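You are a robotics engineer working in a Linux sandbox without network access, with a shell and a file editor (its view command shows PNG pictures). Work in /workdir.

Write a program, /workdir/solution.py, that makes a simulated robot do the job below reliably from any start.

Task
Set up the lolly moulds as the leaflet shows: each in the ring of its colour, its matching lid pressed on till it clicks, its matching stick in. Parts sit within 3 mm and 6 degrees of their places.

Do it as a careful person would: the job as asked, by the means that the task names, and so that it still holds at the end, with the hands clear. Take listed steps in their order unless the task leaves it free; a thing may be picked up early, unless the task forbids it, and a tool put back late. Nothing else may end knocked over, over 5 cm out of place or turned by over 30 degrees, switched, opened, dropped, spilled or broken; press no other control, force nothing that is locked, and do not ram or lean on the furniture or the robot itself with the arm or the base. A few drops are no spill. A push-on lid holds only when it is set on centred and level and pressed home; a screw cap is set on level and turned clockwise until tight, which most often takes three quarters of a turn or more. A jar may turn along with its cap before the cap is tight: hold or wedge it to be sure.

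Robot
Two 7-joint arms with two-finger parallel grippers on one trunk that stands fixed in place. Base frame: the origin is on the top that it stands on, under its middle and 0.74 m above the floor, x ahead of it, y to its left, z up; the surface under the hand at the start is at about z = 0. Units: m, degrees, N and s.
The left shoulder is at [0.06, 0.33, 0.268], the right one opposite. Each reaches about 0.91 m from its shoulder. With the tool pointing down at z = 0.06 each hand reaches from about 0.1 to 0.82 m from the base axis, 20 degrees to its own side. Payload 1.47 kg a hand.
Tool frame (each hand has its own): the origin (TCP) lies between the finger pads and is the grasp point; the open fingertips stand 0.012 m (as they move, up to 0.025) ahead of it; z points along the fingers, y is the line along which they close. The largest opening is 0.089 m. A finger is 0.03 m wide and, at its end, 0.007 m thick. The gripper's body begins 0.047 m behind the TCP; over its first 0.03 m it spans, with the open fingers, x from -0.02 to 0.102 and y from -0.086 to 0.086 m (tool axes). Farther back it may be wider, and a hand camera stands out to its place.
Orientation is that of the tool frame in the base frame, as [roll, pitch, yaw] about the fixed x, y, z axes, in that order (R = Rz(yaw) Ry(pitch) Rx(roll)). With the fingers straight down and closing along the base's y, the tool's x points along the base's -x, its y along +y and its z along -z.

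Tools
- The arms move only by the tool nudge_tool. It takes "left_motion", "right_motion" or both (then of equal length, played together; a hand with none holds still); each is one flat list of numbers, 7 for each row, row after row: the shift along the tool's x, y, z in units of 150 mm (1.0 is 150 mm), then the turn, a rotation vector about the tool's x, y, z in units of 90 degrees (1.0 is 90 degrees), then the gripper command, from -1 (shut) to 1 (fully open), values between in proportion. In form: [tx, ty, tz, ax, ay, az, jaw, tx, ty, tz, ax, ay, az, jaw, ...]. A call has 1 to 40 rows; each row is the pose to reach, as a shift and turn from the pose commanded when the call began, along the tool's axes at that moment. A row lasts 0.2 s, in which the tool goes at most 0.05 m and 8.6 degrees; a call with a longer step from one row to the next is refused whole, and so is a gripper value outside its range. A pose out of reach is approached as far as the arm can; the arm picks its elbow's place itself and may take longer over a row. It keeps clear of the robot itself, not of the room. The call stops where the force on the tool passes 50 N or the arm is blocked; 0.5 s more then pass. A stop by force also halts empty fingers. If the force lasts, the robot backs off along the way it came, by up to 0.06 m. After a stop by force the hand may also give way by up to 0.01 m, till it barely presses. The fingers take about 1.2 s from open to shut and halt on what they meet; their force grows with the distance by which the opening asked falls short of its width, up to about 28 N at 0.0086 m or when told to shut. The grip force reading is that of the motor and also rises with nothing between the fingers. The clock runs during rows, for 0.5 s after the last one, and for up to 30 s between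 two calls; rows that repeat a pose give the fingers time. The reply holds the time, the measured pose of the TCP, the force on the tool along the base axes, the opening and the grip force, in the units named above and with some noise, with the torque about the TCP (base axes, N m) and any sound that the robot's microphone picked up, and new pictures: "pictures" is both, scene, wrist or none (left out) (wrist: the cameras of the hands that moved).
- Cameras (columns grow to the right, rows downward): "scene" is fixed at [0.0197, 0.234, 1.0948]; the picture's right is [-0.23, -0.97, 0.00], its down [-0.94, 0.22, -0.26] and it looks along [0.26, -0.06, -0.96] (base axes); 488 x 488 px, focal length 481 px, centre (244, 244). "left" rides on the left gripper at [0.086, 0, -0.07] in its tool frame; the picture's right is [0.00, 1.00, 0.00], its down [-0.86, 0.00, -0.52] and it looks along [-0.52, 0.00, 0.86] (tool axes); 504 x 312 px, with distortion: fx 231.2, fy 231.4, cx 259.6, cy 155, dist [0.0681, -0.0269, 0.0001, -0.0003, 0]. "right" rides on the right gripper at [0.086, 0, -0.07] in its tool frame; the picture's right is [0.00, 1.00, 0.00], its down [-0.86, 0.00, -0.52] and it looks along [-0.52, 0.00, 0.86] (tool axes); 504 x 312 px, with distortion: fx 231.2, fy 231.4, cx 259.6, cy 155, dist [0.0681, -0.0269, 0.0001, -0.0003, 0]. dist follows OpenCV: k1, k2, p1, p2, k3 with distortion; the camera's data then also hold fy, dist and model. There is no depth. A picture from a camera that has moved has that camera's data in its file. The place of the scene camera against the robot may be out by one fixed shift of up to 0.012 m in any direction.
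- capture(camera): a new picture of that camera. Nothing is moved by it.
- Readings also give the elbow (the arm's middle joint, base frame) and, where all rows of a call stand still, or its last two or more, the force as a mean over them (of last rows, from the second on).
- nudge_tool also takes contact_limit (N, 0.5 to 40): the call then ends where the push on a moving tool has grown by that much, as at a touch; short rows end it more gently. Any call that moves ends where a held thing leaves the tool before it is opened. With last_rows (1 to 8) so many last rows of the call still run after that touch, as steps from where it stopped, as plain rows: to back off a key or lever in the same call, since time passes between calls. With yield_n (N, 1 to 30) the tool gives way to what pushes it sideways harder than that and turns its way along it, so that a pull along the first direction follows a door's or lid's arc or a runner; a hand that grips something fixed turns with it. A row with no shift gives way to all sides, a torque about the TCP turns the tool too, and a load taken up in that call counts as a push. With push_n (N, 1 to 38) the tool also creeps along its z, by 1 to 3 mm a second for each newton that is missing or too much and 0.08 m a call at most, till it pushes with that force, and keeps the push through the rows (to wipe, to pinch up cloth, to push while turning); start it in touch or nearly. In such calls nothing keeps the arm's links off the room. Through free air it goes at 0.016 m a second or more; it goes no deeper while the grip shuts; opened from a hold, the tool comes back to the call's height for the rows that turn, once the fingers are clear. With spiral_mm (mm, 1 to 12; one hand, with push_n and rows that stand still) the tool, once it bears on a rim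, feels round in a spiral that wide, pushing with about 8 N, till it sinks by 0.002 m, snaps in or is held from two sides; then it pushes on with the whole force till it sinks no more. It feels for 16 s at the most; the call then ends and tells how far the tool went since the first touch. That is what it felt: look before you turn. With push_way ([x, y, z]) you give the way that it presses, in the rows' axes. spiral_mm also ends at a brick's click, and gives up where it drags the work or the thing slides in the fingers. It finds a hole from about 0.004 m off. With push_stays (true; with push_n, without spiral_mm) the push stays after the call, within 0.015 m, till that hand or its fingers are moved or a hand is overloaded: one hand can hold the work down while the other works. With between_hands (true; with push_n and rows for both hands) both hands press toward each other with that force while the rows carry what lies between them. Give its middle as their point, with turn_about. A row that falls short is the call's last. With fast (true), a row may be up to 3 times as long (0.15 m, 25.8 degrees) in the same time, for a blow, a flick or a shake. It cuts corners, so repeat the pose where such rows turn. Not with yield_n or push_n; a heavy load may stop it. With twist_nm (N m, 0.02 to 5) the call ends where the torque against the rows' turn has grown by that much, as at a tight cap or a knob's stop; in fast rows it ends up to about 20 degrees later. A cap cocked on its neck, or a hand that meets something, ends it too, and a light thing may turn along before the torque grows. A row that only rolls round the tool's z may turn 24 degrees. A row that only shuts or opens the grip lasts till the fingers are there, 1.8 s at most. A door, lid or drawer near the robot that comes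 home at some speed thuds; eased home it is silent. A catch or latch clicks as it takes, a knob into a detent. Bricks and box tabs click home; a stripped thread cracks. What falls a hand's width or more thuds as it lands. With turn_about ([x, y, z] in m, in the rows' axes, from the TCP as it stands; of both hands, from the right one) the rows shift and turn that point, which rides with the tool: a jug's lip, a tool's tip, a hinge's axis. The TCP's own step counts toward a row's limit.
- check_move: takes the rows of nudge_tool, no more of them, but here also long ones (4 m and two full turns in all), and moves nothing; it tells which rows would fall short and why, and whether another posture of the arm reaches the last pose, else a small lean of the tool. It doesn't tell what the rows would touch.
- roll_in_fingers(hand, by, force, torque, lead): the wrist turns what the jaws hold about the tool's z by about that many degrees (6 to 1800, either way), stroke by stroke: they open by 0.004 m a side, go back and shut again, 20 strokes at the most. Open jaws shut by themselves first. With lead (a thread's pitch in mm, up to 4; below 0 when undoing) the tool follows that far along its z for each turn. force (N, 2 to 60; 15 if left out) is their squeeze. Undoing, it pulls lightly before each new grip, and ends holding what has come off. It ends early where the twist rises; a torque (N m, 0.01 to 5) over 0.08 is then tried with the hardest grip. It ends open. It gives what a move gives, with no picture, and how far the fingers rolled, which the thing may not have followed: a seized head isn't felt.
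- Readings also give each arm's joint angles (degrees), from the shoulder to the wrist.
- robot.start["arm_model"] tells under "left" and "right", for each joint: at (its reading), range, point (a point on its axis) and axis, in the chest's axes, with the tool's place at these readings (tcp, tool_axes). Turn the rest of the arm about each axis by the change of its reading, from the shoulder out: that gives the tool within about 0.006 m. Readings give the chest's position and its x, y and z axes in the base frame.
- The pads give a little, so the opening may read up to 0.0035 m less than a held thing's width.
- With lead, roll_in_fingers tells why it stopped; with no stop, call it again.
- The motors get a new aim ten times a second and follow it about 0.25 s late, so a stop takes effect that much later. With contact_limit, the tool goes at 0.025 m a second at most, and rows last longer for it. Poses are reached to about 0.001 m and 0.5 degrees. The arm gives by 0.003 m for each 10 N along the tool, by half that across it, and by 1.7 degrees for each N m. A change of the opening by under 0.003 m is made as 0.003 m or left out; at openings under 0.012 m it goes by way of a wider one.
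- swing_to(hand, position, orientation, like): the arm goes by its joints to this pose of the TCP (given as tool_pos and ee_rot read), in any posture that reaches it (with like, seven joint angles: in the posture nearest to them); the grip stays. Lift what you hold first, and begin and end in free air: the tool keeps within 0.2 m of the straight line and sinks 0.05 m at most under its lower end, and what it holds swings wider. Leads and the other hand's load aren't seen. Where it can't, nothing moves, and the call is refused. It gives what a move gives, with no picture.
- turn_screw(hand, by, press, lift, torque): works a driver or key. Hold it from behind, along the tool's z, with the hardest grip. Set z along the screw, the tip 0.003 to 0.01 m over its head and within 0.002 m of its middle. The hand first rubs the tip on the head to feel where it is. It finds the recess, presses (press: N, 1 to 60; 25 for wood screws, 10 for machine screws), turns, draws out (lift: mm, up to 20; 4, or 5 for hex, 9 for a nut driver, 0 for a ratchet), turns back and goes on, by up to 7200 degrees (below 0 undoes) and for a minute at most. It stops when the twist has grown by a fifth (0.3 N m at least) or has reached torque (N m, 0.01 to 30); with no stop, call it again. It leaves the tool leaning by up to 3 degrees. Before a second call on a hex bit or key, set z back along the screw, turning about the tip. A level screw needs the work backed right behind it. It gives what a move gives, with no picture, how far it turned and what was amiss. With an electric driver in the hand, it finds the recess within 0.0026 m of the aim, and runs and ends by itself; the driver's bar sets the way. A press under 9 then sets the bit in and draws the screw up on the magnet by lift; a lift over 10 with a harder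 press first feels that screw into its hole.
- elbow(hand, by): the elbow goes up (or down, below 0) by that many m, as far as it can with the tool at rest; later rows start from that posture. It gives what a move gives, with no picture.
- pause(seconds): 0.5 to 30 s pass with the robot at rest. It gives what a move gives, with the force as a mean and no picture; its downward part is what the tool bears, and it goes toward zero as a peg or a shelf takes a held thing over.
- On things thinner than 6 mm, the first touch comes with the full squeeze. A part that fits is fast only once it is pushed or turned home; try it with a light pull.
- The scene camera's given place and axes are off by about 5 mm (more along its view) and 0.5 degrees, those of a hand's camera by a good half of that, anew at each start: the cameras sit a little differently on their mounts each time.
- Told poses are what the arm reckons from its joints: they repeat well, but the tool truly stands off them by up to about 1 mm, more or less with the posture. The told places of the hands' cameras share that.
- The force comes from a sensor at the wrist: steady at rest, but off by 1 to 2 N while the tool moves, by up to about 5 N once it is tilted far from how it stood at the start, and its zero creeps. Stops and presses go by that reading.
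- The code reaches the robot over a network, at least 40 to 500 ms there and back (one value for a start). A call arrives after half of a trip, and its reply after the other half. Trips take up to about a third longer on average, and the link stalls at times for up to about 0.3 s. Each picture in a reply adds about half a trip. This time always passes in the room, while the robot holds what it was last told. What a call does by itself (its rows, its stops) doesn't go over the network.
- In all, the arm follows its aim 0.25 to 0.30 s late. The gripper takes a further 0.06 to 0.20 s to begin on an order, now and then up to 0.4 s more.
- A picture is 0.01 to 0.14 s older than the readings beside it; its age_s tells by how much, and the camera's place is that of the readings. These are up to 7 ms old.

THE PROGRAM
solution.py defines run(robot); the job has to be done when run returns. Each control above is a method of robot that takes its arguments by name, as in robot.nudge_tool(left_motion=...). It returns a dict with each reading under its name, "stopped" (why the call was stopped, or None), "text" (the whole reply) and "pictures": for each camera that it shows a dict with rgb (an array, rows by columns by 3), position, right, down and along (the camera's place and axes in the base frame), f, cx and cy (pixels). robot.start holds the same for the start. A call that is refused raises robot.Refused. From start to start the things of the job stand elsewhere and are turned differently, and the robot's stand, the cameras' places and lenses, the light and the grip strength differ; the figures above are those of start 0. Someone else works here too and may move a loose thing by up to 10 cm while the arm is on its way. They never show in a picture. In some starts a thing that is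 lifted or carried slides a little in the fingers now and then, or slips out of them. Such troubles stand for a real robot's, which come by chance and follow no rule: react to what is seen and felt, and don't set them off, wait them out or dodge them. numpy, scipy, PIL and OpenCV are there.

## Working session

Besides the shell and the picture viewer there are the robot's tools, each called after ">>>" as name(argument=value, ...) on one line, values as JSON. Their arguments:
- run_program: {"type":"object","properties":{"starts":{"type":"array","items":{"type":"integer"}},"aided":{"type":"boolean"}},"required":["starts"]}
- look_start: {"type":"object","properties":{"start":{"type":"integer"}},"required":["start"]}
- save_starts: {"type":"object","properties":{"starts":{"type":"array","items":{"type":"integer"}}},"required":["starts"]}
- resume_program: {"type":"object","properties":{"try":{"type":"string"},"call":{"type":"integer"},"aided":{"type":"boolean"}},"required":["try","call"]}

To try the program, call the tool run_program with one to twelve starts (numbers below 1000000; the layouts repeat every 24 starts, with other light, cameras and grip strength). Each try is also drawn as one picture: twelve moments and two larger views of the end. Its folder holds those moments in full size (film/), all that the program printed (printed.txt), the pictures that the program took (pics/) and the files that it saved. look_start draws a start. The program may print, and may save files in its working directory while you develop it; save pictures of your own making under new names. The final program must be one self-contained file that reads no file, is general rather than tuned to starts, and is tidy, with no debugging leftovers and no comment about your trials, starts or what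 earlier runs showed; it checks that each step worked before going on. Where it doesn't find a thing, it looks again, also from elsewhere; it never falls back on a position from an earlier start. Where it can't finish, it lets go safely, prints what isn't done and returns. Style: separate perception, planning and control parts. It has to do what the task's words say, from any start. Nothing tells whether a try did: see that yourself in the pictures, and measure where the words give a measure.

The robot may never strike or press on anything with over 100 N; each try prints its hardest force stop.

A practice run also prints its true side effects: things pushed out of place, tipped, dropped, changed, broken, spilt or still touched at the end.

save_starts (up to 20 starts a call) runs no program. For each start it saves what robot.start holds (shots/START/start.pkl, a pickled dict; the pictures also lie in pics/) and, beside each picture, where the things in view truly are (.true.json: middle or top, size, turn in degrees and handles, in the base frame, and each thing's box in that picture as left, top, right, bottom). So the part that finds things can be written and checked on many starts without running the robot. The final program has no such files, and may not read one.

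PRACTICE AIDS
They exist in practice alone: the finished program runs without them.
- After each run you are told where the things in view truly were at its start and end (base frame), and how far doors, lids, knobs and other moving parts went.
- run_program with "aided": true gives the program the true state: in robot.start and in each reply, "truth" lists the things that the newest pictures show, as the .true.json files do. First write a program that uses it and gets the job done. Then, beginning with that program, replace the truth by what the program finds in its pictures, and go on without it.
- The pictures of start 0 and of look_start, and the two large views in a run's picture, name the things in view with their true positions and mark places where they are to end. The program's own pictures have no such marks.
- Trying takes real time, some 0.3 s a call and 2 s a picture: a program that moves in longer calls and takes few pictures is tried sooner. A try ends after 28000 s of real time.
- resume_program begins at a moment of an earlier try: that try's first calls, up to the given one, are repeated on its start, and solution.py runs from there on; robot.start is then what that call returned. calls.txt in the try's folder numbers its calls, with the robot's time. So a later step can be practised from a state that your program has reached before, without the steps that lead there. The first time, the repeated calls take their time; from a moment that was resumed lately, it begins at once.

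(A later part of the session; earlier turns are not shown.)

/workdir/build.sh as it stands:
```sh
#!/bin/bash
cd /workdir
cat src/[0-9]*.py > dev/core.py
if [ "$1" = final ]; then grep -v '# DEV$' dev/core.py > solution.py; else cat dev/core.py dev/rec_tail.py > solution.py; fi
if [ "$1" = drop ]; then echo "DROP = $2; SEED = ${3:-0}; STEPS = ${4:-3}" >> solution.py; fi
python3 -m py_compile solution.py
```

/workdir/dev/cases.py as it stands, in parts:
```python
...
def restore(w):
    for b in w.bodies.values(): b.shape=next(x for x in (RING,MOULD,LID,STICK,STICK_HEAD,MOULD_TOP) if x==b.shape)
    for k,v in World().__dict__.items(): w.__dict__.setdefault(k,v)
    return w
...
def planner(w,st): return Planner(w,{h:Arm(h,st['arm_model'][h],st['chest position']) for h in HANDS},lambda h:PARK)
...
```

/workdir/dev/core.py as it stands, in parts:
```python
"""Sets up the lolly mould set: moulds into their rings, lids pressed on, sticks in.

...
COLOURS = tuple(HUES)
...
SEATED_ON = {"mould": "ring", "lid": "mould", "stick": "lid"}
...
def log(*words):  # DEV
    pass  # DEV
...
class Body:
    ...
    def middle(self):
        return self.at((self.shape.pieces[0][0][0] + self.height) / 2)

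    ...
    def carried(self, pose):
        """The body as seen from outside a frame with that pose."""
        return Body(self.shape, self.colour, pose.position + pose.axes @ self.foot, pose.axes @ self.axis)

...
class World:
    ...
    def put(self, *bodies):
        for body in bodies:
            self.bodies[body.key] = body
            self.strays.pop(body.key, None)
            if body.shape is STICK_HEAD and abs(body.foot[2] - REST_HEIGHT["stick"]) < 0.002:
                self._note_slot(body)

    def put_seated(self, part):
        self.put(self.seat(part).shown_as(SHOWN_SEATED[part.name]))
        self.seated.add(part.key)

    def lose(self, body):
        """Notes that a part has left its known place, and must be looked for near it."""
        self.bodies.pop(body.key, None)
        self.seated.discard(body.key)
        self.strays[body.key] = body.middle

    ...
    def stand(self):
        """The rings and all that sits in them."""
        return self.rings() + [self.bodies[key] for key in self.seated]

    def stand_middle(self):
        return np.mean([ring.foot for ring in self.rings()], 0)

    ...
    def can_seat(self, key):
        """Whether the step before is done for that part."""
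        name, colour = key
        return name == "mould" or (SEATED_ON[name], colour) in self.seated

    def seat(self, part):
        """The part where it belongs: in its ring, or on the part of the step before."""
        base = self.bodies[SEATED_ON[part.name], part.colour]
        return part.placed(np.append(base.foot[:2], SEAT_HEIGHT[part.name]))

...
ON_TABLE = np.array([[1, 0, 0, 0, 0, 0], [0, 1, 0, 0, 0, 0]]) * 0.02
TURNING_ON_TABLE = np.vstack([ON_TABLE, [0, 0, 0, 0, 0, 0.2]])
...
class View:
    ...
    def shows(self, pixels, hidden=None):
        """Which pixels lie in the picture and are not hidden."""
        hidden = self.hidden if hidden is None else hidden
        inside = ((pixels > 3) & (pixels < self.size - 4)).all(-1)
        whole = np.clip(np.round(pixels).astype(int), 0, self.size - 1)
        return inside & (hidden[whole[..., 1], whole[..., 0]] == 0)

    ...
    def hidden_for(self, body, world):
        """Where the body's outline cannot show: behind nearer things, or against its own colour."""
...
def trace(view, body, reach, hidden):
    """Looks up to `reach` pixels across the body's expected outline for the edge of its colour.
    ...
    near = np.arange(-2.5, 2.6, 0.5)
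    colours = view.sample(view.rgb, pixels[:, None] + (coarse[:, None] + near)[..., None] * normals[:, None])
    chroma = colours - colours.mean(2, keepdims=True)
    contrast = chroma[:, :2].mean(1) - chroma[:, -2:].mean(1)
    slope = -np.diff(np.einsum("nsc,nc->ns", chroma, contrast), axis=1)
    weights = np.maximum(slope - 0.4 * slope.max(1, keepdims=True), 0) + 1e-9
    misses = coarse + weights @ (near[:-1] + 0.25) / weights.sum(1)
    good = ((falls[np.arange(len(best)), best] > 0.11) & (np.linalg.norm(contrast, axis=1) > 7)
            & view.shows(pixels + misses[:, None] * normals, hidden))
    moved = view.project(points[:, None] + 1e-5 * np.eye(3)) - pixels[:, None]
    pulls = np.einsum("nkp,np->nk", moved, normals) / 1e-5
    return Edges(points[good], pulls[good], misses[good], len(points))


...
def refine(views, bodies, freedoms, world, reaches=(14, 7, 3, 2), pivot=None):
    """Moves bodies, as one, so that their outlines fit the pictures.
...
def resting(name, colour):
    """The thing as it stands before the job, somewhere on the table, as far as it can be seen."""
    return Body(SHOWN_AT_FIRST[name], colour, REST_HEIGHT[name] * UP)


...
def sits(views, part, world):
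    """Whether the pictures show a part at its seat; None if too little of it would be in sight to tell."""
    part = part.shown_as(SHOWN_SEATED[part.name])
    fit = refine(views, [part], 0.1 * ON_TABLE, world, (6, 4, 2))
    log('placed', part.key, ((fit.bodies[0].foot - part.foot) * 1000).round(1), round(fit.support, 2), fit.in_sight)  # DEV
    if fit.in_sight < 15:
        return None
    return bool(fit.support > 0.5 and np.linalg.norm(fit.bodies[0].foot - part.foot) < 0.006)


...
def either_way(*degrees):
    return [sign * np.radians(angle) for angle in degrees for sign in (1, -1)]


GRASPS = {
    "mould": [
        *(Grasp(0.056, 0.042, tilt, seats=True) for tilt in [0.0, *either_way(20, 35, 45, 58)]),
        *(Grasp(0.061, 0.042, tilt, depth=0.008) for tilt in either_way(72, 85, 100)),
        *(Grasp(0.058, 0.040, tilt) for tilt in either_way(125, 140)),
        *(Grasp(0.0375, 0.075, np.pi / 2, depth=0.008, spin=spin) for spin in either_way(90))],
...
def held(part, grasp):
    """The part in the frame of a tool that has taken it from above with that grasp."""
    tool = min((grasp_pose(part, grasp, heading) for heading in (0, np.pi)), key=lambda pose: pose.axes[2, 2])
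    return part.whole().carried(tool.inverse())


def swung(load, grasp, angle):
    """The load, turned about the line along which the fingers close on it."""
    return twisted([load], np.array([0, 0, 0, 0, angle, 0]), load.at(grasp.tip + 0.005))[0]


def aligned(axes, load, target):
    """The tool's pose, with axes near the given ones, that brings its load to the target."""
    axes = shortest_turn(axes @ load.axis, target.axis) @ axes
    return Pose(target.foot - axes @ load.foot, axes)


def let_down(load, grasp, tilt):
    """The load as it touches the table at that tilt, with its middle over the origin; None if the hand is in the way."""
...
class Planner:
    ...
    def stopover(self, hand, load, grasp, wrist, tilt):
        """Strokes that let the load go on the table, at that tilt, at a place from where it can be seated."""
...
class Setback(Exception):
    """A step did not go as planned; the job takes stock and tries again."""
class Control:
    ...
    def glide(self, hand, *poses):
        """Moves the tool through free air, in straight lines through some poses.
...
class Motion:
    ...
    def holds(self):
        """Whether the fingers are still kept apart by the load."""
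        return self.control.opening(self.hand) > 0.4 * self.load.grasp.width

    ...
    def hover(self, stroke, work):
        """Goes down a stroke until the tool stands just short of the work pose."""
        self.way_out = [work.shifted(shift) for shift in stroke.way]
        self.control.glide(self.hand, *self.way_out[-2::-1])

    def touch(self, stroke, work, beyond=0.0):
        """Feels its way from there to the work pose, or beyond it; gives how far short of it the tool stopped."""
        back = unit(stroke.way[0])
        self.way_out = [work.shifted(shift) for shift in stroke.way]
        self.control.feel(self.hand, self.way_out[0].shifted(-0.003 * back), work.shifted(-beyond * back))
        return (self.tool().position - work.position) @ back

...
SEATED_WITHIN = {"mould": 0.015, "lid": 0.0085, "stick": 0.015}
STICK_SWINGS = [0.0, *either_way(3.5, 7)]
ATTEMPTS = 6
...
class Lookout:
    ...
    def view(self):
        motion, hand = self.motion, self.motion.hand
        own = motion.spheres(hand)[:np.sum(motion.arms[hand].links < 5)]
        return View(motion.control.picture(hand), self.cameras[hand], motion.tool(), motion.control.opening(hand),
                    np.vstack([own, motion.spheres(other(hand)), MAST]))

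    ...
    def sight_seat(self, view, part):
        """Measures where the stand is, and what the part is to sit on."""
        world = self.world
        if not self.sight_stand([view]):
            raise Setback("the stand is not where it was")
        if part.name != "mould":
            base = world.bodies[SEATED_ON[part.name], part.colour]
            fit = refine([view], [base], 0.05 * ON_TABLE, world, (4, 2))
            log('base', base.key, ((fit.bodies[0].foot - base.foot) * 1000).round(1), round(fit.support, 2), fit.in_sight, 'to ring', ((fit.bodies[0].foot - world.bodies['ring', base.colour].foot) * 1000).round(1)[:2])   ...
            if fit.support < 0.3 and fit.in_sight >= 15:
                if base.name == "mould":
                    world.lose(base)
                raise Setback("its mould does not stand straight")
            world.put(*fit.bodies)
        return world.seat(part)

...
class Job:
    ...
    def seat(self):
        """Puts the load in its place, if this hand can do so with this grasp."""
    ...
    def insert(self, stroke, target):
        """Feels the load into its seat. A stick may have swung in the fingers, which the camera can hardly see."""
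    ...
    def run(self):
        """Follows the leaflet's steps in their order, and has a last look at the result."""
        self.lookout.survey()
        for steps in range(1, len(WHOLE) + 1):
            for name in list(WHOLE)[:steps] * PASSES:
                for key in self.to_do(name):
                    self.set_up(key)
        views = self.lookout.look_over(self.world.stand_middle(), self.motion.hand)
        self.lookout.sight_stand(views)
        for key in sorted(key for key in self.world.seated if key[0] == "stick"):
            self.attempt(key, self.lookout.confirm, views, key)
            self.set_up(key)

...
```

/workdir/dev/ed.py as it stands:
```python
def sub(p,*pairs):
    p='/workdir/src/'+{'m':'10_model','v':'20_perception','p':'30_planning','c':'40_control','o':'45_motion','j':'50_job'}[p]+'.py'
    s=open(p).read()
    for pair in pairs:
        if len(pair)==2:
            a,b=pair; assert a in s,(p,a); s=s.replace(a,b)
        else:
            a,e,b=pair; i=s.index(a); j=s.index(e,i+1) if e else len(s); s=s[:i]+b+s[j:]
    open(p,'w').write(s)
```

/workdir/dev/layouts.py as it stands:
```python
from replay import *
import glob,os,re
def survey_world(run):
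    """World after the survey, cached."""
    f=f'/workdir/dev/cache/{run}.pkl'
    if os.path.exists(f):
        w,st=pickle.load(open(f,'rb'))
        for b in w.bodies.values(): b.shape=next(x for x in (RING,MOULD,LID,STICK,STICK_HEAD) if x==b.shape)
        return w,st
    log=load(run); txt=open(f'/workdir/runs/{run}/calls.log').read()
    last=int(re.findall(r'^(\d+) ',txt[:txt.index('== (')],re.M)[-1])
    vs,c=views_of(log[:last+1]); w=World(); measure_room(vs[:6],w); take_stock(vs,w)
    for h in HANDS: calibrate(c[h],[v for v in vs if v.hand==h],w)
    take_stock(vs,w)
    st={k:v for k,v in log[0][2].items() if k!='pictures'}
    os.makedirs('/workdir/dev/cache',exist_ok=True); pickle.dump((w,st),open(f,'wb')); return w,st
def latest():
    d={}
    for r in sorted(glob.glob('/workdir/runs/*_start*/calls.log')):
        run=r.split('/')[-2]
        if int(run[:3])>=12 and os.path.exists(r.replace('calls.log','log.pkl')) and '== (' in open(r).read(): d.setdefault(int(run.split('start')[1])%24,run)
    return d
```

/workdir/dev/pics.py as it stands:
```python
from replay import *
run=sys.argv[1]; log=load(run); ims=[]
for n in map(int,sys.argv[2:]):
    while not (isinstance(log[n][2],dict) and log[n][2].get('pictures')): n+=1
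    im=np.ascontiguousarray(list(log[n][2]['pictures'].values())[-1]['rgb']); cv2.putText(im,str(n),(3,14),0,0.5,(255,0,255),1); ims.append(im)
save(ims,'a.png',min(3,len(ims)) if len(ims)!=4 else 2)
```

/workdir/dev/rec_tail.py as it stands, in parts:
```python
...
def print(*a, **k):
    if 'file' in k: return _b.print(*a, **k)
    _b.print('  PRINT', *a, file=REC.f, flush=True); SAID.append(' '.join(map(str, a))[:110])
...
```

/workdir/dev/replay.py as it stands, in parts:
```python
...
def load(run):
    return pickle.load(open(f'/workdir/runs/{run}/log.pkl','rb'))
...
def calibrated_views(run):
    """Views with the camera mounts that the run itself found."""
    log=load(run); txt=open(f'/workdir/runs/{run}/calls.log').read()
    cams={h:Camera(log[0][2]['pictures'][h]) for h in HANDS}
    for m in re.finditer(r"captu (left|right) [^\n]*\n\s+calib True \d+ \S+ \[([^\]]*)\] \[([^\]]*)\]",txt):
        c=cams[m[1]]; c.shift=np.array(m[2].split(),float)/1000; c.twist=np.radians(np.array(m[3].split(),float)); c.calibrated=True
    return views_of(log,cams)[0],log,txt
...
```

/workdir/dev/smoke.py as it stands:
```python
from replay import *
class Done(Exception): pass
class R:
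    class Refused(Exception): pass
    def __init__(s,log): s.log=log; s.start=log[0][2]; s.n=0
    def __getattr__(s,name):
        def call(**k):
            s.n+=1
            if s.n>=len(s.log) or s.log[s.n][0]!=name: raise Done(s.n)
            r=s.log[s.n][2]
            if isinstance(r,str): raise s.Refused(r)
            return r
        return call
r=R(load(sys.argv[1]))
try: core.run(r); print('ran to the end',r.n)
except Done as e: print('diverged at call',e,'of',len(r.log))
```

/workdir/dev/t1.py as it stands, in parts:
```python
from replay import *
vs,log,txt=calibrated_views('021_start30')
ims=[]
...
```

```bash
cd /workdir/dev && python3 pics.py 025_start47 271 && cp a.png m0.png && python3 pics.py 025_start53 438 441 && python3 -c "
import cv2,numpy as np
cv2.imwrite('a.png',np.hstack([cv2.imread('m0.png'),cv2.imread('a.png')]))"; cd ..; cat runs/02[0-5]*/calls.log | grep "  base (" | sed 's/ to ring.*//' | awk '{print ($2 ~ /lid/), $(NF-1), $NF}' | python3 -c "
import sys,numpy as np
A=np.loadtxt(sys.stdin)
for k in (0,1):
  a=A[A[:,0]==k][:,1:]; print('mould lid'.split()[k],len(a)); 
  for lo,hi in ((0,15),(15,25),(25,40),(40,70),(70,1000)):
    b=a[(a[:,1]>=lo)&(a[:,1]<hi)]; print(lo,hi,len(b),np.histogram(b[:,0],[0,.1,.3,.5,.6,.7,.8,.9,1.01])[0])"; sed -n 700,760p runs/025_start53/calls.log | grep -v "err \[" | cut -c1-140 | tail -42
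```

```text
mould 146
0 15 3 [0 0 0 0 0 0 1 2]
15 25 19 [ 1  0  0  0  0  0  1 17]
25 40 123 [  0   0   0   0   0   0   2 121]
40 70 1 [0 0 0 0 0 0 0 1]
70 1000 0 [0 0 0 0 0 0 0 0]
lid 105
0 15 18 [17  0  0  0  0  0  0  1]
15 25 13 [2 0 0 0 0 0 2 9]
25 40 69 [ 2  0  0  0  0  2  2 63]
40 70 5 [0 0 0 0 0 0 0 5]
70 1000 0 [0 0 0 0 0 0 0 0]
359 588.4 cpu0.0 nudge left {'left_motion': 38, 'contact_limit': 4.0} [0.3961, 0.0077, 0.1771] 0.0128 [0.1, -0.5, 0.3] stopped in row 19 (le
360 589.8 cpu0.0 nudge left {'left_motion': 1} [0.396, 0.0078, 0.1771] 0.0288 [-0.1, -0.1, -0.1]   
361 590.9 cpu0.0 nudge left {'left_motion': 2} [0.395, 0.0092, 0.2412] 0.0288 [0.0, 0.0, -0.7]   
362 593.4 cpu0.1 swing left {} [0.3941, 0.0043, 0.2192] 0.0288 [-0.1, -0.1, -0.3]    LIKE-OFF [ -32.   -0.   77.  118.    0.   62. -120.] [4
363 None cpu0.0 captu left {'camera': 'left'} None None None   
364 596.9 cpu0.0 swing left {} [0.3946, 0.0043, 0.2199] 0.0288 [0.0, -0.1, -0.2]    LIKE-OFF [-32.  -0.  77. 118.   0.  62.   0.] [47.2, 0.0
365 None cpu0.0 captu left {'camera': 'left'} None None None   
366 600.5 cpu0.0 swing left {} [0.3945, 0.0043, 0.2195] 0.0288 [0.0, -0.1, -0.1]    LIKE-OFF [-32.  -0.  77. 118.   0.  62. 120.] [45.0, 0.1
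367 None cpu0.0 captu left {'camera': 'left'} None None None   
      stand [ 0.4 -0.3  0. ] 0.84 274
      placed ('stick', 'blue') [0. 0. 0.] 0.0 0
      anyhow ('stick', 'blue') 0.22 [48. 20.  5.] 73 0.97 0.84 19
      anyhow ('stick', 'blue') 0.4 [48. 10.  9.] 91 0.97 0.88 26
368 604.3 cpu0.3 swing left {} [0.474, 0.2416, 0.5522] 0.0288 [-0.1, -0.3, -0.2]   
369 607.5 cpu0.0 swing right {} [0.34, -0.2001, 0.3] 0.0567 [0.2, 0.0, 0.1]   
370 None cpu0.0 captu right {'camera': 'right'} None None None   
371 611.1 cpu0.0 swing right {} [0.3404, -0.2003, 0.3] 0.0567 [0.2, 0.2, -0.2]   
372 None cpu0.0 captu right {'camera': 'right'} None None None   
373 614.6 cpu0.0 swing right {} [0.3404, -0.1999, 0.2998] 0.0567 [0.4, 0.0, 0.2]   
374 None cpu0.0 captu right {'camera': 'right'} None None None   
      stand [-0.   0.3  0. ] 0.84 400
      placed ('stick', 'blue') [0. 0. 0.] 0.0 0
      anyhow ('stick', 'blue') 0.22 [53. 13. 10.] 94 0.94 0.95 77
      anyhow ('stick', 'blue') 0.4 [50. 10.  8.] 83 0.95 0.99 72
      fallen ('stick', 'blue') [52.6 11.1  9.5] [0.22 0.97 0.03] 88
375 618.7 cpu0.7 swing right {} [0.4744, -0.2424, 0.5523] 0.0567 [0.3, 0.1, 0.0]    LIKE-OFF [ 12.  10.   0.  47.   0. 123.   0.] [8.6, 10.3
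376 622.1 cpu0.1 swing left {} [0.0519, 0.0116, 0.2194] 0.0288 [0.0, -0.2, -0.1]   
377 None cpu0.0 captu left {'camera': 'left'} None None None   
378 624.5 cpu0.0 swing left {} [0.1325, 0.011, 0.2498] 0.0288 [-0.2, -0.2, -0.2]    LIKE-OFF [115. -35. -32. 140. -19.  72. -71.] [111.9, -3
379 626.8 cpu0.0 swing left {} [0.0525, 0.0117, 0.2201] 0.0288 [0.0, -0.2, -0.2]   
380 None cpu0.0 captu left {'camera': 'left'} None None None   
381 629.1 cpu0.0 swing left {} [0.0524, 0.0109, 0.2599] 0.0288 [0.1, -0.2, -0.2]    LIKE-OFF [122. -35. -25. 140. -15.  73.  61.] [118.9, -3
382 631.2 cpu0.0 swing left {} [0.0524, 0.0107, 0.2199] 0.0288 [-0.1, -0.2, 0.0]    LIKE-OFF [121. -33. -26. 145. -15.  66. 120.] [115.6, -3
383 None cpu0.0 captu left {'camera': 'left'} None None None   
      anyhow ('stick', 'blue') 0.22 [54. 12. 10.] 90 0.92 0.97 174
      anyhow ('stick', 'blue') 0.22 [159.  41.  84.] 104 0.53 0.07 338
      anyhow ('stick', 'blue') 0.22 [169. 113.  -0.] 111 0.65 0.0 4
      anyhow ('stick', 'blue') 0.4 [54. 11. 11.] 92 0.96 0.97 173
      anyhow ('stick', 'blue') 0.4 [155.  40.  84.] 101 0.75 0.07 352
      fallen ('stick', 'blue') [53.4 11.2  9.7] [0.2  0.98 0.02] 89
      == ('stick', 'blue') [ 44. -37.   9.] None
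  PRINT blue stick: out of reach for now
```

View /workdir/dev/a.png

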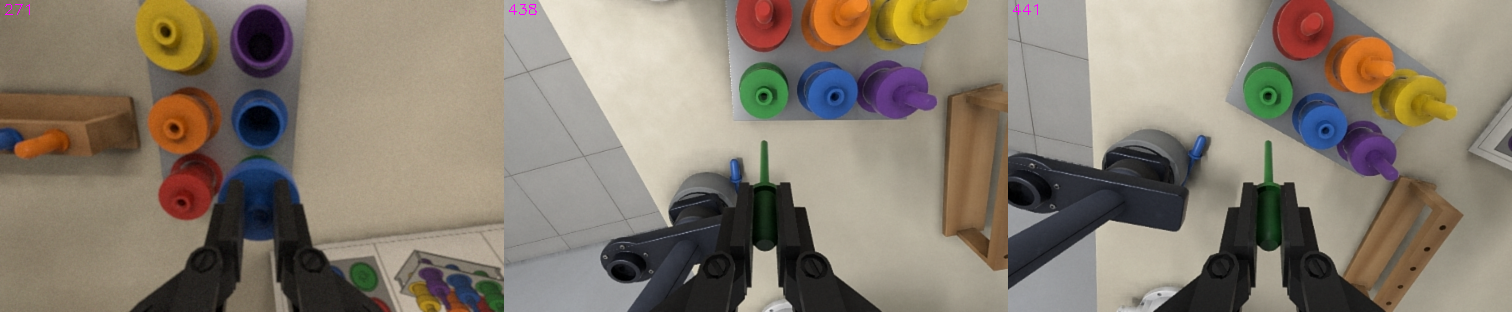

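```bash
cd /workdir/dev && cat > t_base.py <<'EOF'
from cases import *
for run,calls,key in (('025_start47',[271],('mould','blue')),('025_start53',[438,441],('lid','green')),('021_start30',[631,638],('lid','yellow'))):
    w,st=survey_world(run); w=restore(w)
    for n in ('mould','lid'):
        for c in COLOURS:
            if (n,c)!=('lid',key[1]) or key[0]=='lid': w.put_seated(resting(n,c))
    vs,log_,txt=calibrated_views(run)
    for v in vs:
        if v.call in calls:
            w.put(*refine([v],w.stand(),TURNING_ON_TABLE,w,(8,4,2)).bodies); b=w.bodies[key]; h=v.hidden_for(b,w)
            e=trace(v,b,4,h); e2=trace(v,b,4,v.hidden)
            f=refine([v],[b],.05*ON_TABLE,w,(4,2)); g=refine([v],[b],.3*ON_TABLE,w)
            print(run,v.call,e.expected,len(e.misses),e.misses.round(1)[:8],'|',round(f.support,2),((f.bodies[0].foot-b.foot)*1000).round(1),'wide',round(g.support,2),g.in_sight,((g.bodies[0].foot-b.foot)*1000).round(1), 'true',[((np.array(t['centre'])-b.foot)*1000).round()[:2] for t in v.truth if t['name']==key[1]+(' mould lid' if key[0]=='lid' else ' lolly mould')])
EOF
python3 t_base.py
```

```text
025_start47 271 17 4 [-1.2 -1.2 -1.2 -1.2] | 0.0 [0. 0. 0.] wide 0.0 17 [0. 0. 0.] true [array([-0.,  0.])]
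025_start53 438 22 19 [-0.2 -0.2 -0.4 -0.5 -0.3 -0.3 -0.2 -0.2] | 1.0 [-0.   0.3  0. ] wide 1.0 19 [-0.1  0.4  0. ] true []
025_start53 441 20 14 [-0.  -0.1 -0.2 -0.3 -0.3 -0.2 -0.3 -0.3] | 0.92 [0.1 0.3 0. ] wide 0.93 14 [0.1 0.4 0. ] true []
021_start30 631 31 6 [ 5.   3.8  2.8  1.6  0.6 -0.4] | 0.0 [0. 0. 0.] wide 0.0 31 [0. 0. 0.] true [array([12.,  5.])]
021_start30 638 31 0 [] | 0.0 [0. 0. 0.] wide 0.0 31 [0. 0. 0.] true [array([5., 2.])]
```

```bash
cd /workdir/dev && cat > _e.py <<'EOF'
from ed import sub
sub('v',
('''            & view.shows(pixels + misses[:, None] * normals, hidden))''','''            & (view.shows(pixels + misses[:, None] * normals, hidden) | (np.abs(misses) < 1.5)))'''),
('return bool(fit.support > 0.5 and np.linalg.norm','return bool(fit.support > 0.68 and np.linalg.norm'))
sub('m',
('''        base = self.bodies[SEATED_ON[part.name], part.colour]
''','''        base = self.bodies[SEATED_ON[part.name] if self.can_seat(part.key) else "ring", part.colour]
'''))
sub('j',
('''            if fit.support < 0.3 and fit.in_sight >= 15:
                if base.name == "mould":
                    world.lose(base)
''','''            if base.name == "mould" and fit.support < 0.3 and fit.in_sight >= 15:
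                world.lose(base)
'''),
('either_way(3.5, 7)','either_way(2.5, 5)'),
('self.world.stand_middle(), self.motion.hand)\n        self.lookout.sight','self.world.stand_middle(), self.motion.hand, (0.175, 0.22))\n        self.lookout.sight'),
)
EOF
python3 _e.py; cd ..; ./build.sh; cd dev; python3 t_base.py; cat > t_lay.py <<'EOF'
from cases import *
for run in ('025_start53','025_start46','025_start65'):
    w,st=survey_world(run); w=restore(w)
    for n in ('mould','lid'):
        for c in COLOURS: w.put_seated(resting(n,c))
    P=planner(w,st); p=w.bodies['stick','blue']; g=GRASPS['stick'][0]
    for sw in (0,8):
      L=swung(held(p,g),g,np.radians(sw))
      for t in (90,65,60,55):
        tg=let_down(L,g,np.radians(t)); s=P.stopover('left',L,g,0,np.radians(t))
        print(run,sw,t,bool(tg),len(s),s and (round(s[0].cost,1),L.carried(s[0].work).middle.round(2)))
EOF
python3 t_lay.py; for s in 46 65; do awk '/== \(.stick., .blue.\)/{n++} n==1' ../runs/025_start$s/calls.log | grep -v "err \[" | grep -A14 "did not go in" | tail -15 | cut -c1-150; done
```

```text
025_start47 271 17 17 [-1.1 -1.2 -1.3 -1.2 -1.2 -1.2 -1.2 -1.1] | 0.0 [0. 0. 0.] wide 0.0 4 [0. 0. 0.] true [array([-0.,  0.])]
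025_start53 438 22 22 [-0.1 -0.2 -0.3 -0.4 -0.4 -0.5 -0.4 -0.3] | 1.0 [-0.   0.3  0. ] wide 1.0 19 [-0.   0.3  0. ] true []
025_start53 441 18 18 [-0.  -0.1 -0.2 -0.2 -0.3 -0.3 -0.2 -0.3] | 1.0 [0.1 0.3 0. ] wide 1.0 15 [0.1 0.4 0. ] true []
021_start30 631 31 7 [ 5.   3.8  2.9  1.7  0.7 -0.4 -1.4] | 0.0 [0. 0. 0.] wide 0.0 31 [0. 0. 0.] true [array([12.,  5.])]
021_start30 638 31 4 [-0.4 -0.8 -1.2 -1.4] | 0.0 [0. 0. 0.] wide 0.0 31 [0. 0. 0.] true [array([5., 2.])]
025_start53 0 90 False 0 []
025_start53 0 65 True 5 (np.float64(8.4), array([ 0.26, -0.03,  0.02]))
025_start53 0 60 True 10 (np.float64(6.4), array([ 0.26, -0.03,  0.03]))
025_start53 0 55 True 9 (np.float64(1.1), array([ 0.26, -0.03,  0.03]))
025_start53 8 90 False 0 []
025_start53 8 65 True 9 (np.float64(1.2), array([ 0.26, -0.03,  0.02]))
025_start53 8 60 True 11 (np.float64(1.1), array([ 0.26, -0.03,  0.03]))
025_start53 8 55 True 13 (np.float64(1.1), array([ 0.26, -0.03,  0.03]))
025_start46 0 90 False 0 []
025_start46 0 65 True 62 (np.float64(4.7), array([0.52, 0.01, 0.02]))
025_start46 0 60 True 2 (np.float64(10.9), array([ 0.24, -0.07,  0.03]))
025_start46 0 55 True 5 (np.float64(5.1), array([ 0.24, -0.07,  0.03]))
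025_start46 8 90 False 0 []
025_start46 8 65 True 4 (np.float64(7.9), array([ 0.24, -0.07,  0.02]))
025_start46 8 60 True 8 (np.float64(3.5), array([ 0.24, -0.07,  0.03]))
025_start46 8 55 True 7 (np.float64(1.5), array([ 0.24, -0.07,  0.03]))
025_start65 0 90 False 0 []
025_start65 0 65 True 34 (np.float64(1.7), array([0.36, 0.13, 0.02]))
025_start65 0 60 True 38 (np.float64(1.4), array([0.36, 0.13, 0.03]))
025_start65 0 55 True 24 (np.float64(1.1), array([0.36, 0.13, 0.03]))
025_start65 8 90 False 0 []
025_start65 8 65 True 26 (np.float64(1.3), array([0.36, 0.13, 0.02]))
025_start65 8 60 True 22 (np.float64(1.1), array([0.36, 0.13, 0.03]))
025_start65 8 55 True 17 (np.float64(1.0), array([0.36, 0.13, 0.03]))
  PRINT blue stick: it did not go in
328 601.5 cpu0.0 pause right {'seconds': 1.0} [0.4752, -0.2406, 0.5517] 0.0576 [0.3, -0.1, 0.0]   
329 603.0 cpu0.0 nudge left {'left_motion': 3} [0.1931, 0.1493, 0.2423] 0.0127 [0.2, 0.5, -0.8]   
330 607.4 cpu2.1 swing left {} [0.219, 0.0721, 0.2355] 0.0127 [-1.7, 0.6, -1.2]   
331 609.0 cpu0.0 swing left {} [0.2094, -0.0035, 0.2203] 0.0127 [-1.6, 0.4, -1.0]    LIKE-OFF [ 81.  -3.   7. 128. -36.  84. 112.] [77.1, -3.3, 11.4, 
332 610.8 cpu0.0 swing left {} [0.1652, -0.09, 0.1904] 0.0127 [-1.7, 0.5, -0.6]   
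      stroke left 11.76 [ 94.  13.   7. 119. -51.  86. 138.]
333 None cpu0.0 captu left {'camera': 'left'} None None None   
      load ('stick', 'blue') [-0.7 -0.   0.3] [ 0.5 -0.  -0.1] 0.48 62 
334 613.2 cpu0.0 nudge left {'left_motion': 4} [0.1996, -0.0816, 0.0718] 0.0127 [-2.1, 0.2, -0.3]   
335 615.1 cpu0.0 nudge left {'left_motion': 9, 'contact_limit': 4.0} [0.1998, -0.0803, 0.0607] 0.0127 [-1.7, 0.2, -0.4] stopped in row 5 (left hand): 
  PRINT blue stick: something is in the way
336 617.1 cpu0.0 pause right {'seconds': 1.0} [0.4752, -0.2406, 0.5517] 0.0576 [0.2, -0.1, -0.5]   
337 618.9 cpu0.0 nudge left {'left_motion': 4} [0.1654, -0.0895, 0.1909] 0.0127 [-1.7, 0.1, -0.7]   
338 621.9 cpu1.4 swing left {} [0.2015, -0.1319, 0.2422] 0.0127 [-0.6, 0.0, -0.4]    LIKE-OFF [ 75.  -1.  19. 130. -67.  65. 140.] [85.0, -1.6, 9.1, 1
  PRINT blue stick: it did not go in
445 884.4 cpu0.0 pause right {'seconds': 1.0} [0.4744, -0.242, 0.5518] 0.0633 [0.2, -0.3, -0.9]   
446 886.0 cpu0.0 nudge left {'left_motion': 3} [0.1922, 0.1502, 0.2419] 0.0129 [-0.1, -0.7, -0.3]   
447 889.9 cpu1.5 swing left {} [0.2755, 0.1393, 0.2349] 0.0129 [0.0, -1.3, 0.8]   
448 891.6 cpu0.0 swing left {} [0.341, 0.1493, 0.2167] 0.0129 [0.3, -1.5, 1.0]   
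449 893.3 cpu0.0 swing left {} [0.4148, 0.1842, 0.1889] 0.0129 [1.1, -1.9, 1.3]   
      stroke left 1.38 [  -4.   16.    3.  113.   36.   96. -146.]
450 None cpu0.0 captu left {'camera': 'left'} None None None   
      load ('stick', 'blue') [-0.4  0.2  1.4] [ 0.3 -0.  -0. ] 0.16 67 
451 896.0 cpu0.0 nudge left {'left_motion': 4} [0.3894, 0.1593, 0.0715] 0.0129 [1.2, -1.9, 1.6]   
452 897.6 cpu0.0 nudge left {'left_motion': 9, 'contact_limit': 4.0} [0.3887, 0.1591, 0.0673] 0.0129 [1.2, -2.0, 1.5] stopped in row 3 (left hand): TO
  PRINT blue stick: something is in the way
453 899.6 cpu0.0 pause right {'seconds': 1.0} [0.4744, -0.2419, 0.5518] 0.0633 [0.4, -0.4, -1.0]   
454 901.4 cpu0.0 nudge left {'left_motion': 4} [0.414, 0.1848, 0.1893] 0.0129 [1.4, -2.4, 1.0]   
455 904.2 cpu1.3 swing left {} [0.3977, 0.1913, 0.198] 0.0129 [1.6, -1.8, 1.3]    LIKE-OFF [ -16.    6.   11.  127.   43.   90. -143.] [-8.4, 5.9, 2.8
```

```bash
cd /workdir/dev && cat > _e.py <<'EOF'
from ed import sub
sub('p',('"stick": (90, 65)}','"stick": (90, 60)}'))
sub('j',
('fit.support < 0.3 and fit.in_sight >= 15','fit.support < 0.3 and fit.in_sight >= 24'),
('''        if motion.touch(gentle, work, 0.005) > 0.012:
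            raise Setback("something is in the way")
''','''        motion.touch(gentle, work, 0.005)
'''),
('''    def insert(self''','''    def press_home''','''    def insert(self, stroke, target):
        """Feels the load into its seat.

        A stick may have swung in the fingers, which the camera can hardly see. So some swings are tried;
        if none of them fits, the stick has to be laid down and taken afresh.
        """
        motion, (grasp, part, _) = self.motion, self.motion.load
        for swing in STICK_SWINGS if part.name == "stick" else [0.0]:
            work = aligned(stroke.work.axes, swung(part, grasp, swing), target)
            motion.hover(stroke, work)
            short = motion.touch(stroke, work, 0.003)
            log('high', round(short * 1000, 1))  # DEV
            if not motion.holds():
                raise Setback("it slipped from the fingers")
            if short < SEATED_WITHIN[part.name]:
                return
            self.control.glide(motion.hand, motion.way_out[0])
        motion.load = motion.load._replace(grasp=grasp._replace(seats=part.name != "stick"))
        raise Setback("it did not go in")

'''))
EOF
python3 _e.py; cd ..; ./build.sh; grep -n -B3 -A1 "swing failed" runs/025_start47/calls.log runs/025_start65/calls.log | grep -v "err \[" | cut -d/ -f2- | sed 's/calls.log//' | cut -c1-260
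```

```text
025_start47/-89-51 101.8 cpu0.0 swing left {} [0.0836, 0.0683, 0.2959] 0.0568 [0.4, -0.3, -0.4]    LIKE-OFF [114. -49. -15. 144. -19.  83. 128.] [107.6, -48.2, -11.3, 144.4, -16.0, 81.3, 124.6]
025_start47/-90-52 103.2 cpu0.0 swing left {} [0.0673, 0.0944, 0.2778] 0.0568 [0.1, -0.1, -0.4]   
025_start47/-91-53 104.4 cpu0.0 swing left {} [0.0495, 0.1179, 0.2536] 0.0568 [0.3, -0.2, 0.0]    LIKE-OFF [140. -68. -28. 154. -28.  91. 137.] [132.3, -65.1, -23.9, 154.5, -24.4, 88.0, 131.0]
025_start47/:92:  PRINT swing failed left [127. -58. -22. 149. -24.  87. 133.] [140. -68. -28. 154. -28.  91. 137.] [132. -65. -24. 154. -24.  88. 131.]
025_start47/-93-54 105.5 cpu0.0 swing left {} [0.0398, 0.1306, 0.242] 0.0568 [0.3, -0.3, -0.1]    LIKE-OFF [145. -73. -30. 156. -30.  93. 130.] [137.3, -69.6, -26.1, 157.0, -25.8, 89.8, 124.5]
025_start47/:94:  PRINT swing failed left [132. -65. -24. 154. -24.  88. 131.] [145. -73. -30. 156. -30.  93. 130.] [137. -70. -26. 157. -26.  90. 124.]
025_start47/-95-55 106.7 cpu0.0 swing left {} [0.0354, 0.138, 0.237] 0.0568 [0.4, -0.5, -0.3]    LIKE-OFF [150. -77. -32. 157. -32.  96. 122.] [142.3, -73.0, -28.1, 157.9, -27.7, 92.2, 115.5]
025_start47/:96:  PRINT swing failed left [137. -70. -26. 157. -26.  90. 124.] [150. -77. -32. 157. -32.  96. 122.] [142. -73. -28. 158. -28.  92. 115.]
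025_start47/-97-56 112.0 cpu0.0 swing left {} [0.0283, 0.1406, 0.2251] 0.0568 [0.3, -0.4, 0.2]    LIKE-OFF [152. -78. -34. 159. -33.  96. -99.] [148.9, -76.0, -32.0, 159.0, -31.1, 93.8, -102.1]
--
025_start65/-167-94 204.1 cpu0.0 nudge left {'left_motion': 6} [0.2448, 0.2742, 0.2238] 0.0417 [0.3, -0.8, 0.4]   
025_start65/-169-95 REFUSED swing_to it found no way there; nothing moved
025_start65/:170:  PRINT swing failed left [  13.  -41.   -4.  151.    5.   88. -156.] [ 61. -29.   8. 143.  -8.  81. 145.] [  13.  -41.   -4.  151.    5.   88. -156.]
025_start65/-171-96 REFUSED swing_to it found no way there; nothing moved
--
025_start65/-426-221 452.3 cpu0.0 swing right {} [0.0689, -0.0894, 0.2194] 0.0179 [0.6, -0.2, -0.8]    LIKE-OFF [142. -66. -40. 154. -36.  87.   0.] [137.6, -62.7, -37.4, 154.5, -32.8, 83.8, -3.7]
025_start65/-427-222 None cpu0.0 captu right {'camera': 'right'} None None None   
025_start65/-428-223 456.5 cpu0.0 swing right {} [0.0684, -0.0892, 0.2198] 0.0179 [0.5, 0.0, -1.0]    LIKE-OFF [142. -66. -40. 154. -36.  87. 120.] [135.8, -61.6, -36.4, 154.6, -31.6, 82.8, 115.1]
025_start65/:429:  PRINT swing failed right [138. -63. -37. 154. -33.  84.  -4.] [142. -66. -40. 154. -36.  87. 120.] [136. -62. -36. 155. -32.  83. 115.]
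025_start65/-430-      stand [-0.   0.4  0. ] 0.92 264
--
025_start65/-434-      neck [[142.0, 62.0], [158.0, 109.0]]
025_start65/-435-      fallen ('lid', 'purple') [  67.1 -107.    14.8] [-0.48  0.27 -0.84] 147
025_start65/-436-224 458.3 cpu0.4 swing right {} [0.0676, -0.1071, 0.1396] 0.0179 [0.8, 0.2, -0.8]    LIKE-OFF [142. -74. -52. 166. -50.  82. 120.] [137.1, -68.0, -48.5, 166.6, -45.4, 77.3, 116.0]
025_start65/:437:  PRINT swing failed right [136. -62. -36. 155. -32.  83. 115.] [142. -74. -52. 166. -50.  82. 120.] [137. -68. -48. 167. -45.  77. 116.]
025_start65/-438-225 459.5 cpu0.0 swing right {} [0.0676, -0.107, 0.1401] 0.0179 [0.6, 0.1, -0.9]    LIKE-OFF [145. -76. -53. 166. -51.  85. 120.] [139.5, -70.6, -50.2, 166.3, -47.4, 79.7, 115.8]
025_start65/:439:  PRINT swing failed right [137. -68. -48. 167. -45.  77. 116.] [145. -76. -53. 166. -51.  85. 120.] [140. -71. -50. 166. -47.  80. 116.]
025_start65/-440-226 460.8 cpu0.0 swing right {} [0.0675, -0.1069, 0.1401] 0.0179 [0.6, 0.1, -0.8]    LIKE-OFF [145. -76. -53. 166. -51.  85. 120.] [139.5, -70.6, -50.2, 166.3, -47.4, 79.7, 115.8]
025_start65/:441:  PRINT swing failed right [140. -71. -50. 166. -47.  80. 116.] [145. -76. -53. 166. -51.  85. 120.] [140. -71. -50. 166. -47.  80. 116.]
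025_start65/-442-227 462.2 cpu0.1 swing right {} [0.0672, -0.1069, 0.1802] 0.0179 [0.7, 0.1, -0.9]    LIKE-OFF [144. -75. -45. 161. -43.  88. 120.] [138.3, -69.4, -41.8, 162.0, -39.1, 83.2, 115.2]
025_start65/:443:  PRINT swing failed right [140. -71. -50. 166. -47.  80. 116.] [144. -75. -45. 161. -43.  88. 120.] [138. -69. -42. 162. -39.  83. 115.]
025_start65/-444-228 463.5 cpu0.0 swing right {} [0.0672, -0.1068, 0.1798] 0.0179 [0.6, 0.0, -1.0]    LIKE-OFF [145. -76. -46. 161. -44.  89. 120.] [139.5, -70.4, -42.7, 161.8, -40.0, 84.1, 115.1]
025_start65/:445:  PRINT swing failed right [138. -69. -42. 162. -39.  83. 115.] [145. -76. -46. 161. -44.  89. 120.] [140. -70. -43. 162. -40.  84. 115.]
025_start65/-446-229 464.8 cpu0.0 swing right {} [0.0673, -0.1069, 0.1798] 0.0179 [0.7, 0.0, -1.0]    LIKE-OFF [148. -78. -47. 161. -46.  92. 120.] [142.0, -72.6, -44.1, 161.5, -41.7, 86.1, 115.3]
025_start65/:447:  PRINT swing failed right [140. -70. -43. 162. -40.  84. 115.] [148. -78. -47. 161. -46.  92. 120.] [142. -73. -44. 162. -42.  86. 115.]
025_start65/-448-230 466.3 cpu0.1 swing right {} [0.0671, -0.1074, 0.2205] 0.0179 [0.4, 0.0, -1.0]    LIKE-OFF [144. -72. -39. 156. -37.  91. 120.] [137.0, -67.5, -35.2, 156.7, -32.5, 87.0, 114.7]
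025_start65/:449:  PRINT swing failed right [142. -73. -44. 162. -42.  86. 115.] [144. -72. -39. 156. -37.  91. 120.] [137. -68. -35. 157. -32.  87. 115.]
025_start65/-450-231 None cpu0.0 captu right {'camera': 'right'} None None None   
```

```bash
cd /workdir && ./build.sh && cd dev && python3 names.py core.py && python3 smoke.py 025_start46 2>&1 | tail -2; cat sum3.py
```

```text
undefined set() set()
unused {'words'}
long [967, 1214, 1323, 1386, 2041]
swing failed left [ 39. -34.   0. 148.   0.  66. -96.] [  91.  -50.   -0.  163.   -0.   67. -164.] [ 68. -53.   8. 164.  19.  70. -99.]
diverged at call 149 of 544
import glob,re,sys
for d in sorted(glob.glob(f'/workdir/runs/{sys.argv[1]}_start{sys.argv[2] if len(sys.argv)>2 else "*"}/calls.log')):
    print('##',d.split('/')[-2]); ev={}; n=0; last={}
    for l in open(d):
        if l[0].isdigit(): n=l.split()[0]
        if m:=re.match(r'\s+PRINT (\w+) (mould|lid|stick): (.*)',l):
            t=m[3]; t='DROP' if 'TESTDROP' in t else f'SLIP@{n}' if 'left the tool' in t or 'slipped' in t else f'"{t[:34]}"@{n}'
            ev.setdefault((m[2],m[1]),[]).append(t)
        elif 'PRINT' in l or 'Traceback' in l or 'no route' in l: print('  ',n,l.strip()[:130])
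        elif m:=re.match(r"\s+(\w+|==) \('(\w+)', '(\w+)'\) \[([^\]]*)\] ?(.*)",l):
            k=m[2],m[3]
            if m[1]=='fallen': last[k]='t%s[%s]'%(m[5].split()[-1],' '.join('%.0f'%float(x) for x in m[4].split()))
            if m[1]=='upright' or m[1]=='found' and k in ev: last[k]='up'
            if m[1]=='gone': ev.setdefault(k,[]).append('gone')
            if m[1]=='load' and 'SLID' in l: ev.setdefault(k,[]).append(f'slid@{n}')
            if m[1]=='==' and (k in ev or 'seats=False' in l or 'None' in l):
                g=re.search(r"hand='(.).*tilt=(?:np.float64\()?([-\d.e]+).*seats=(\w+).*play=([\d.]+)",l)
                ev.setdefault(k,[]).append(last.pop(k,'')+(f"({g[1]}{float(g[2])*57.3:.0f}{'S'*(g[3]=='True')}{'T'*(float(g[4])<.01)})" if g else ''))
    for k,v in ev.items(): print('  ',k[1],k[0],' '.join(v)[:int(sys.argv[3]) if len(sys.argv)>3 else 700])
```

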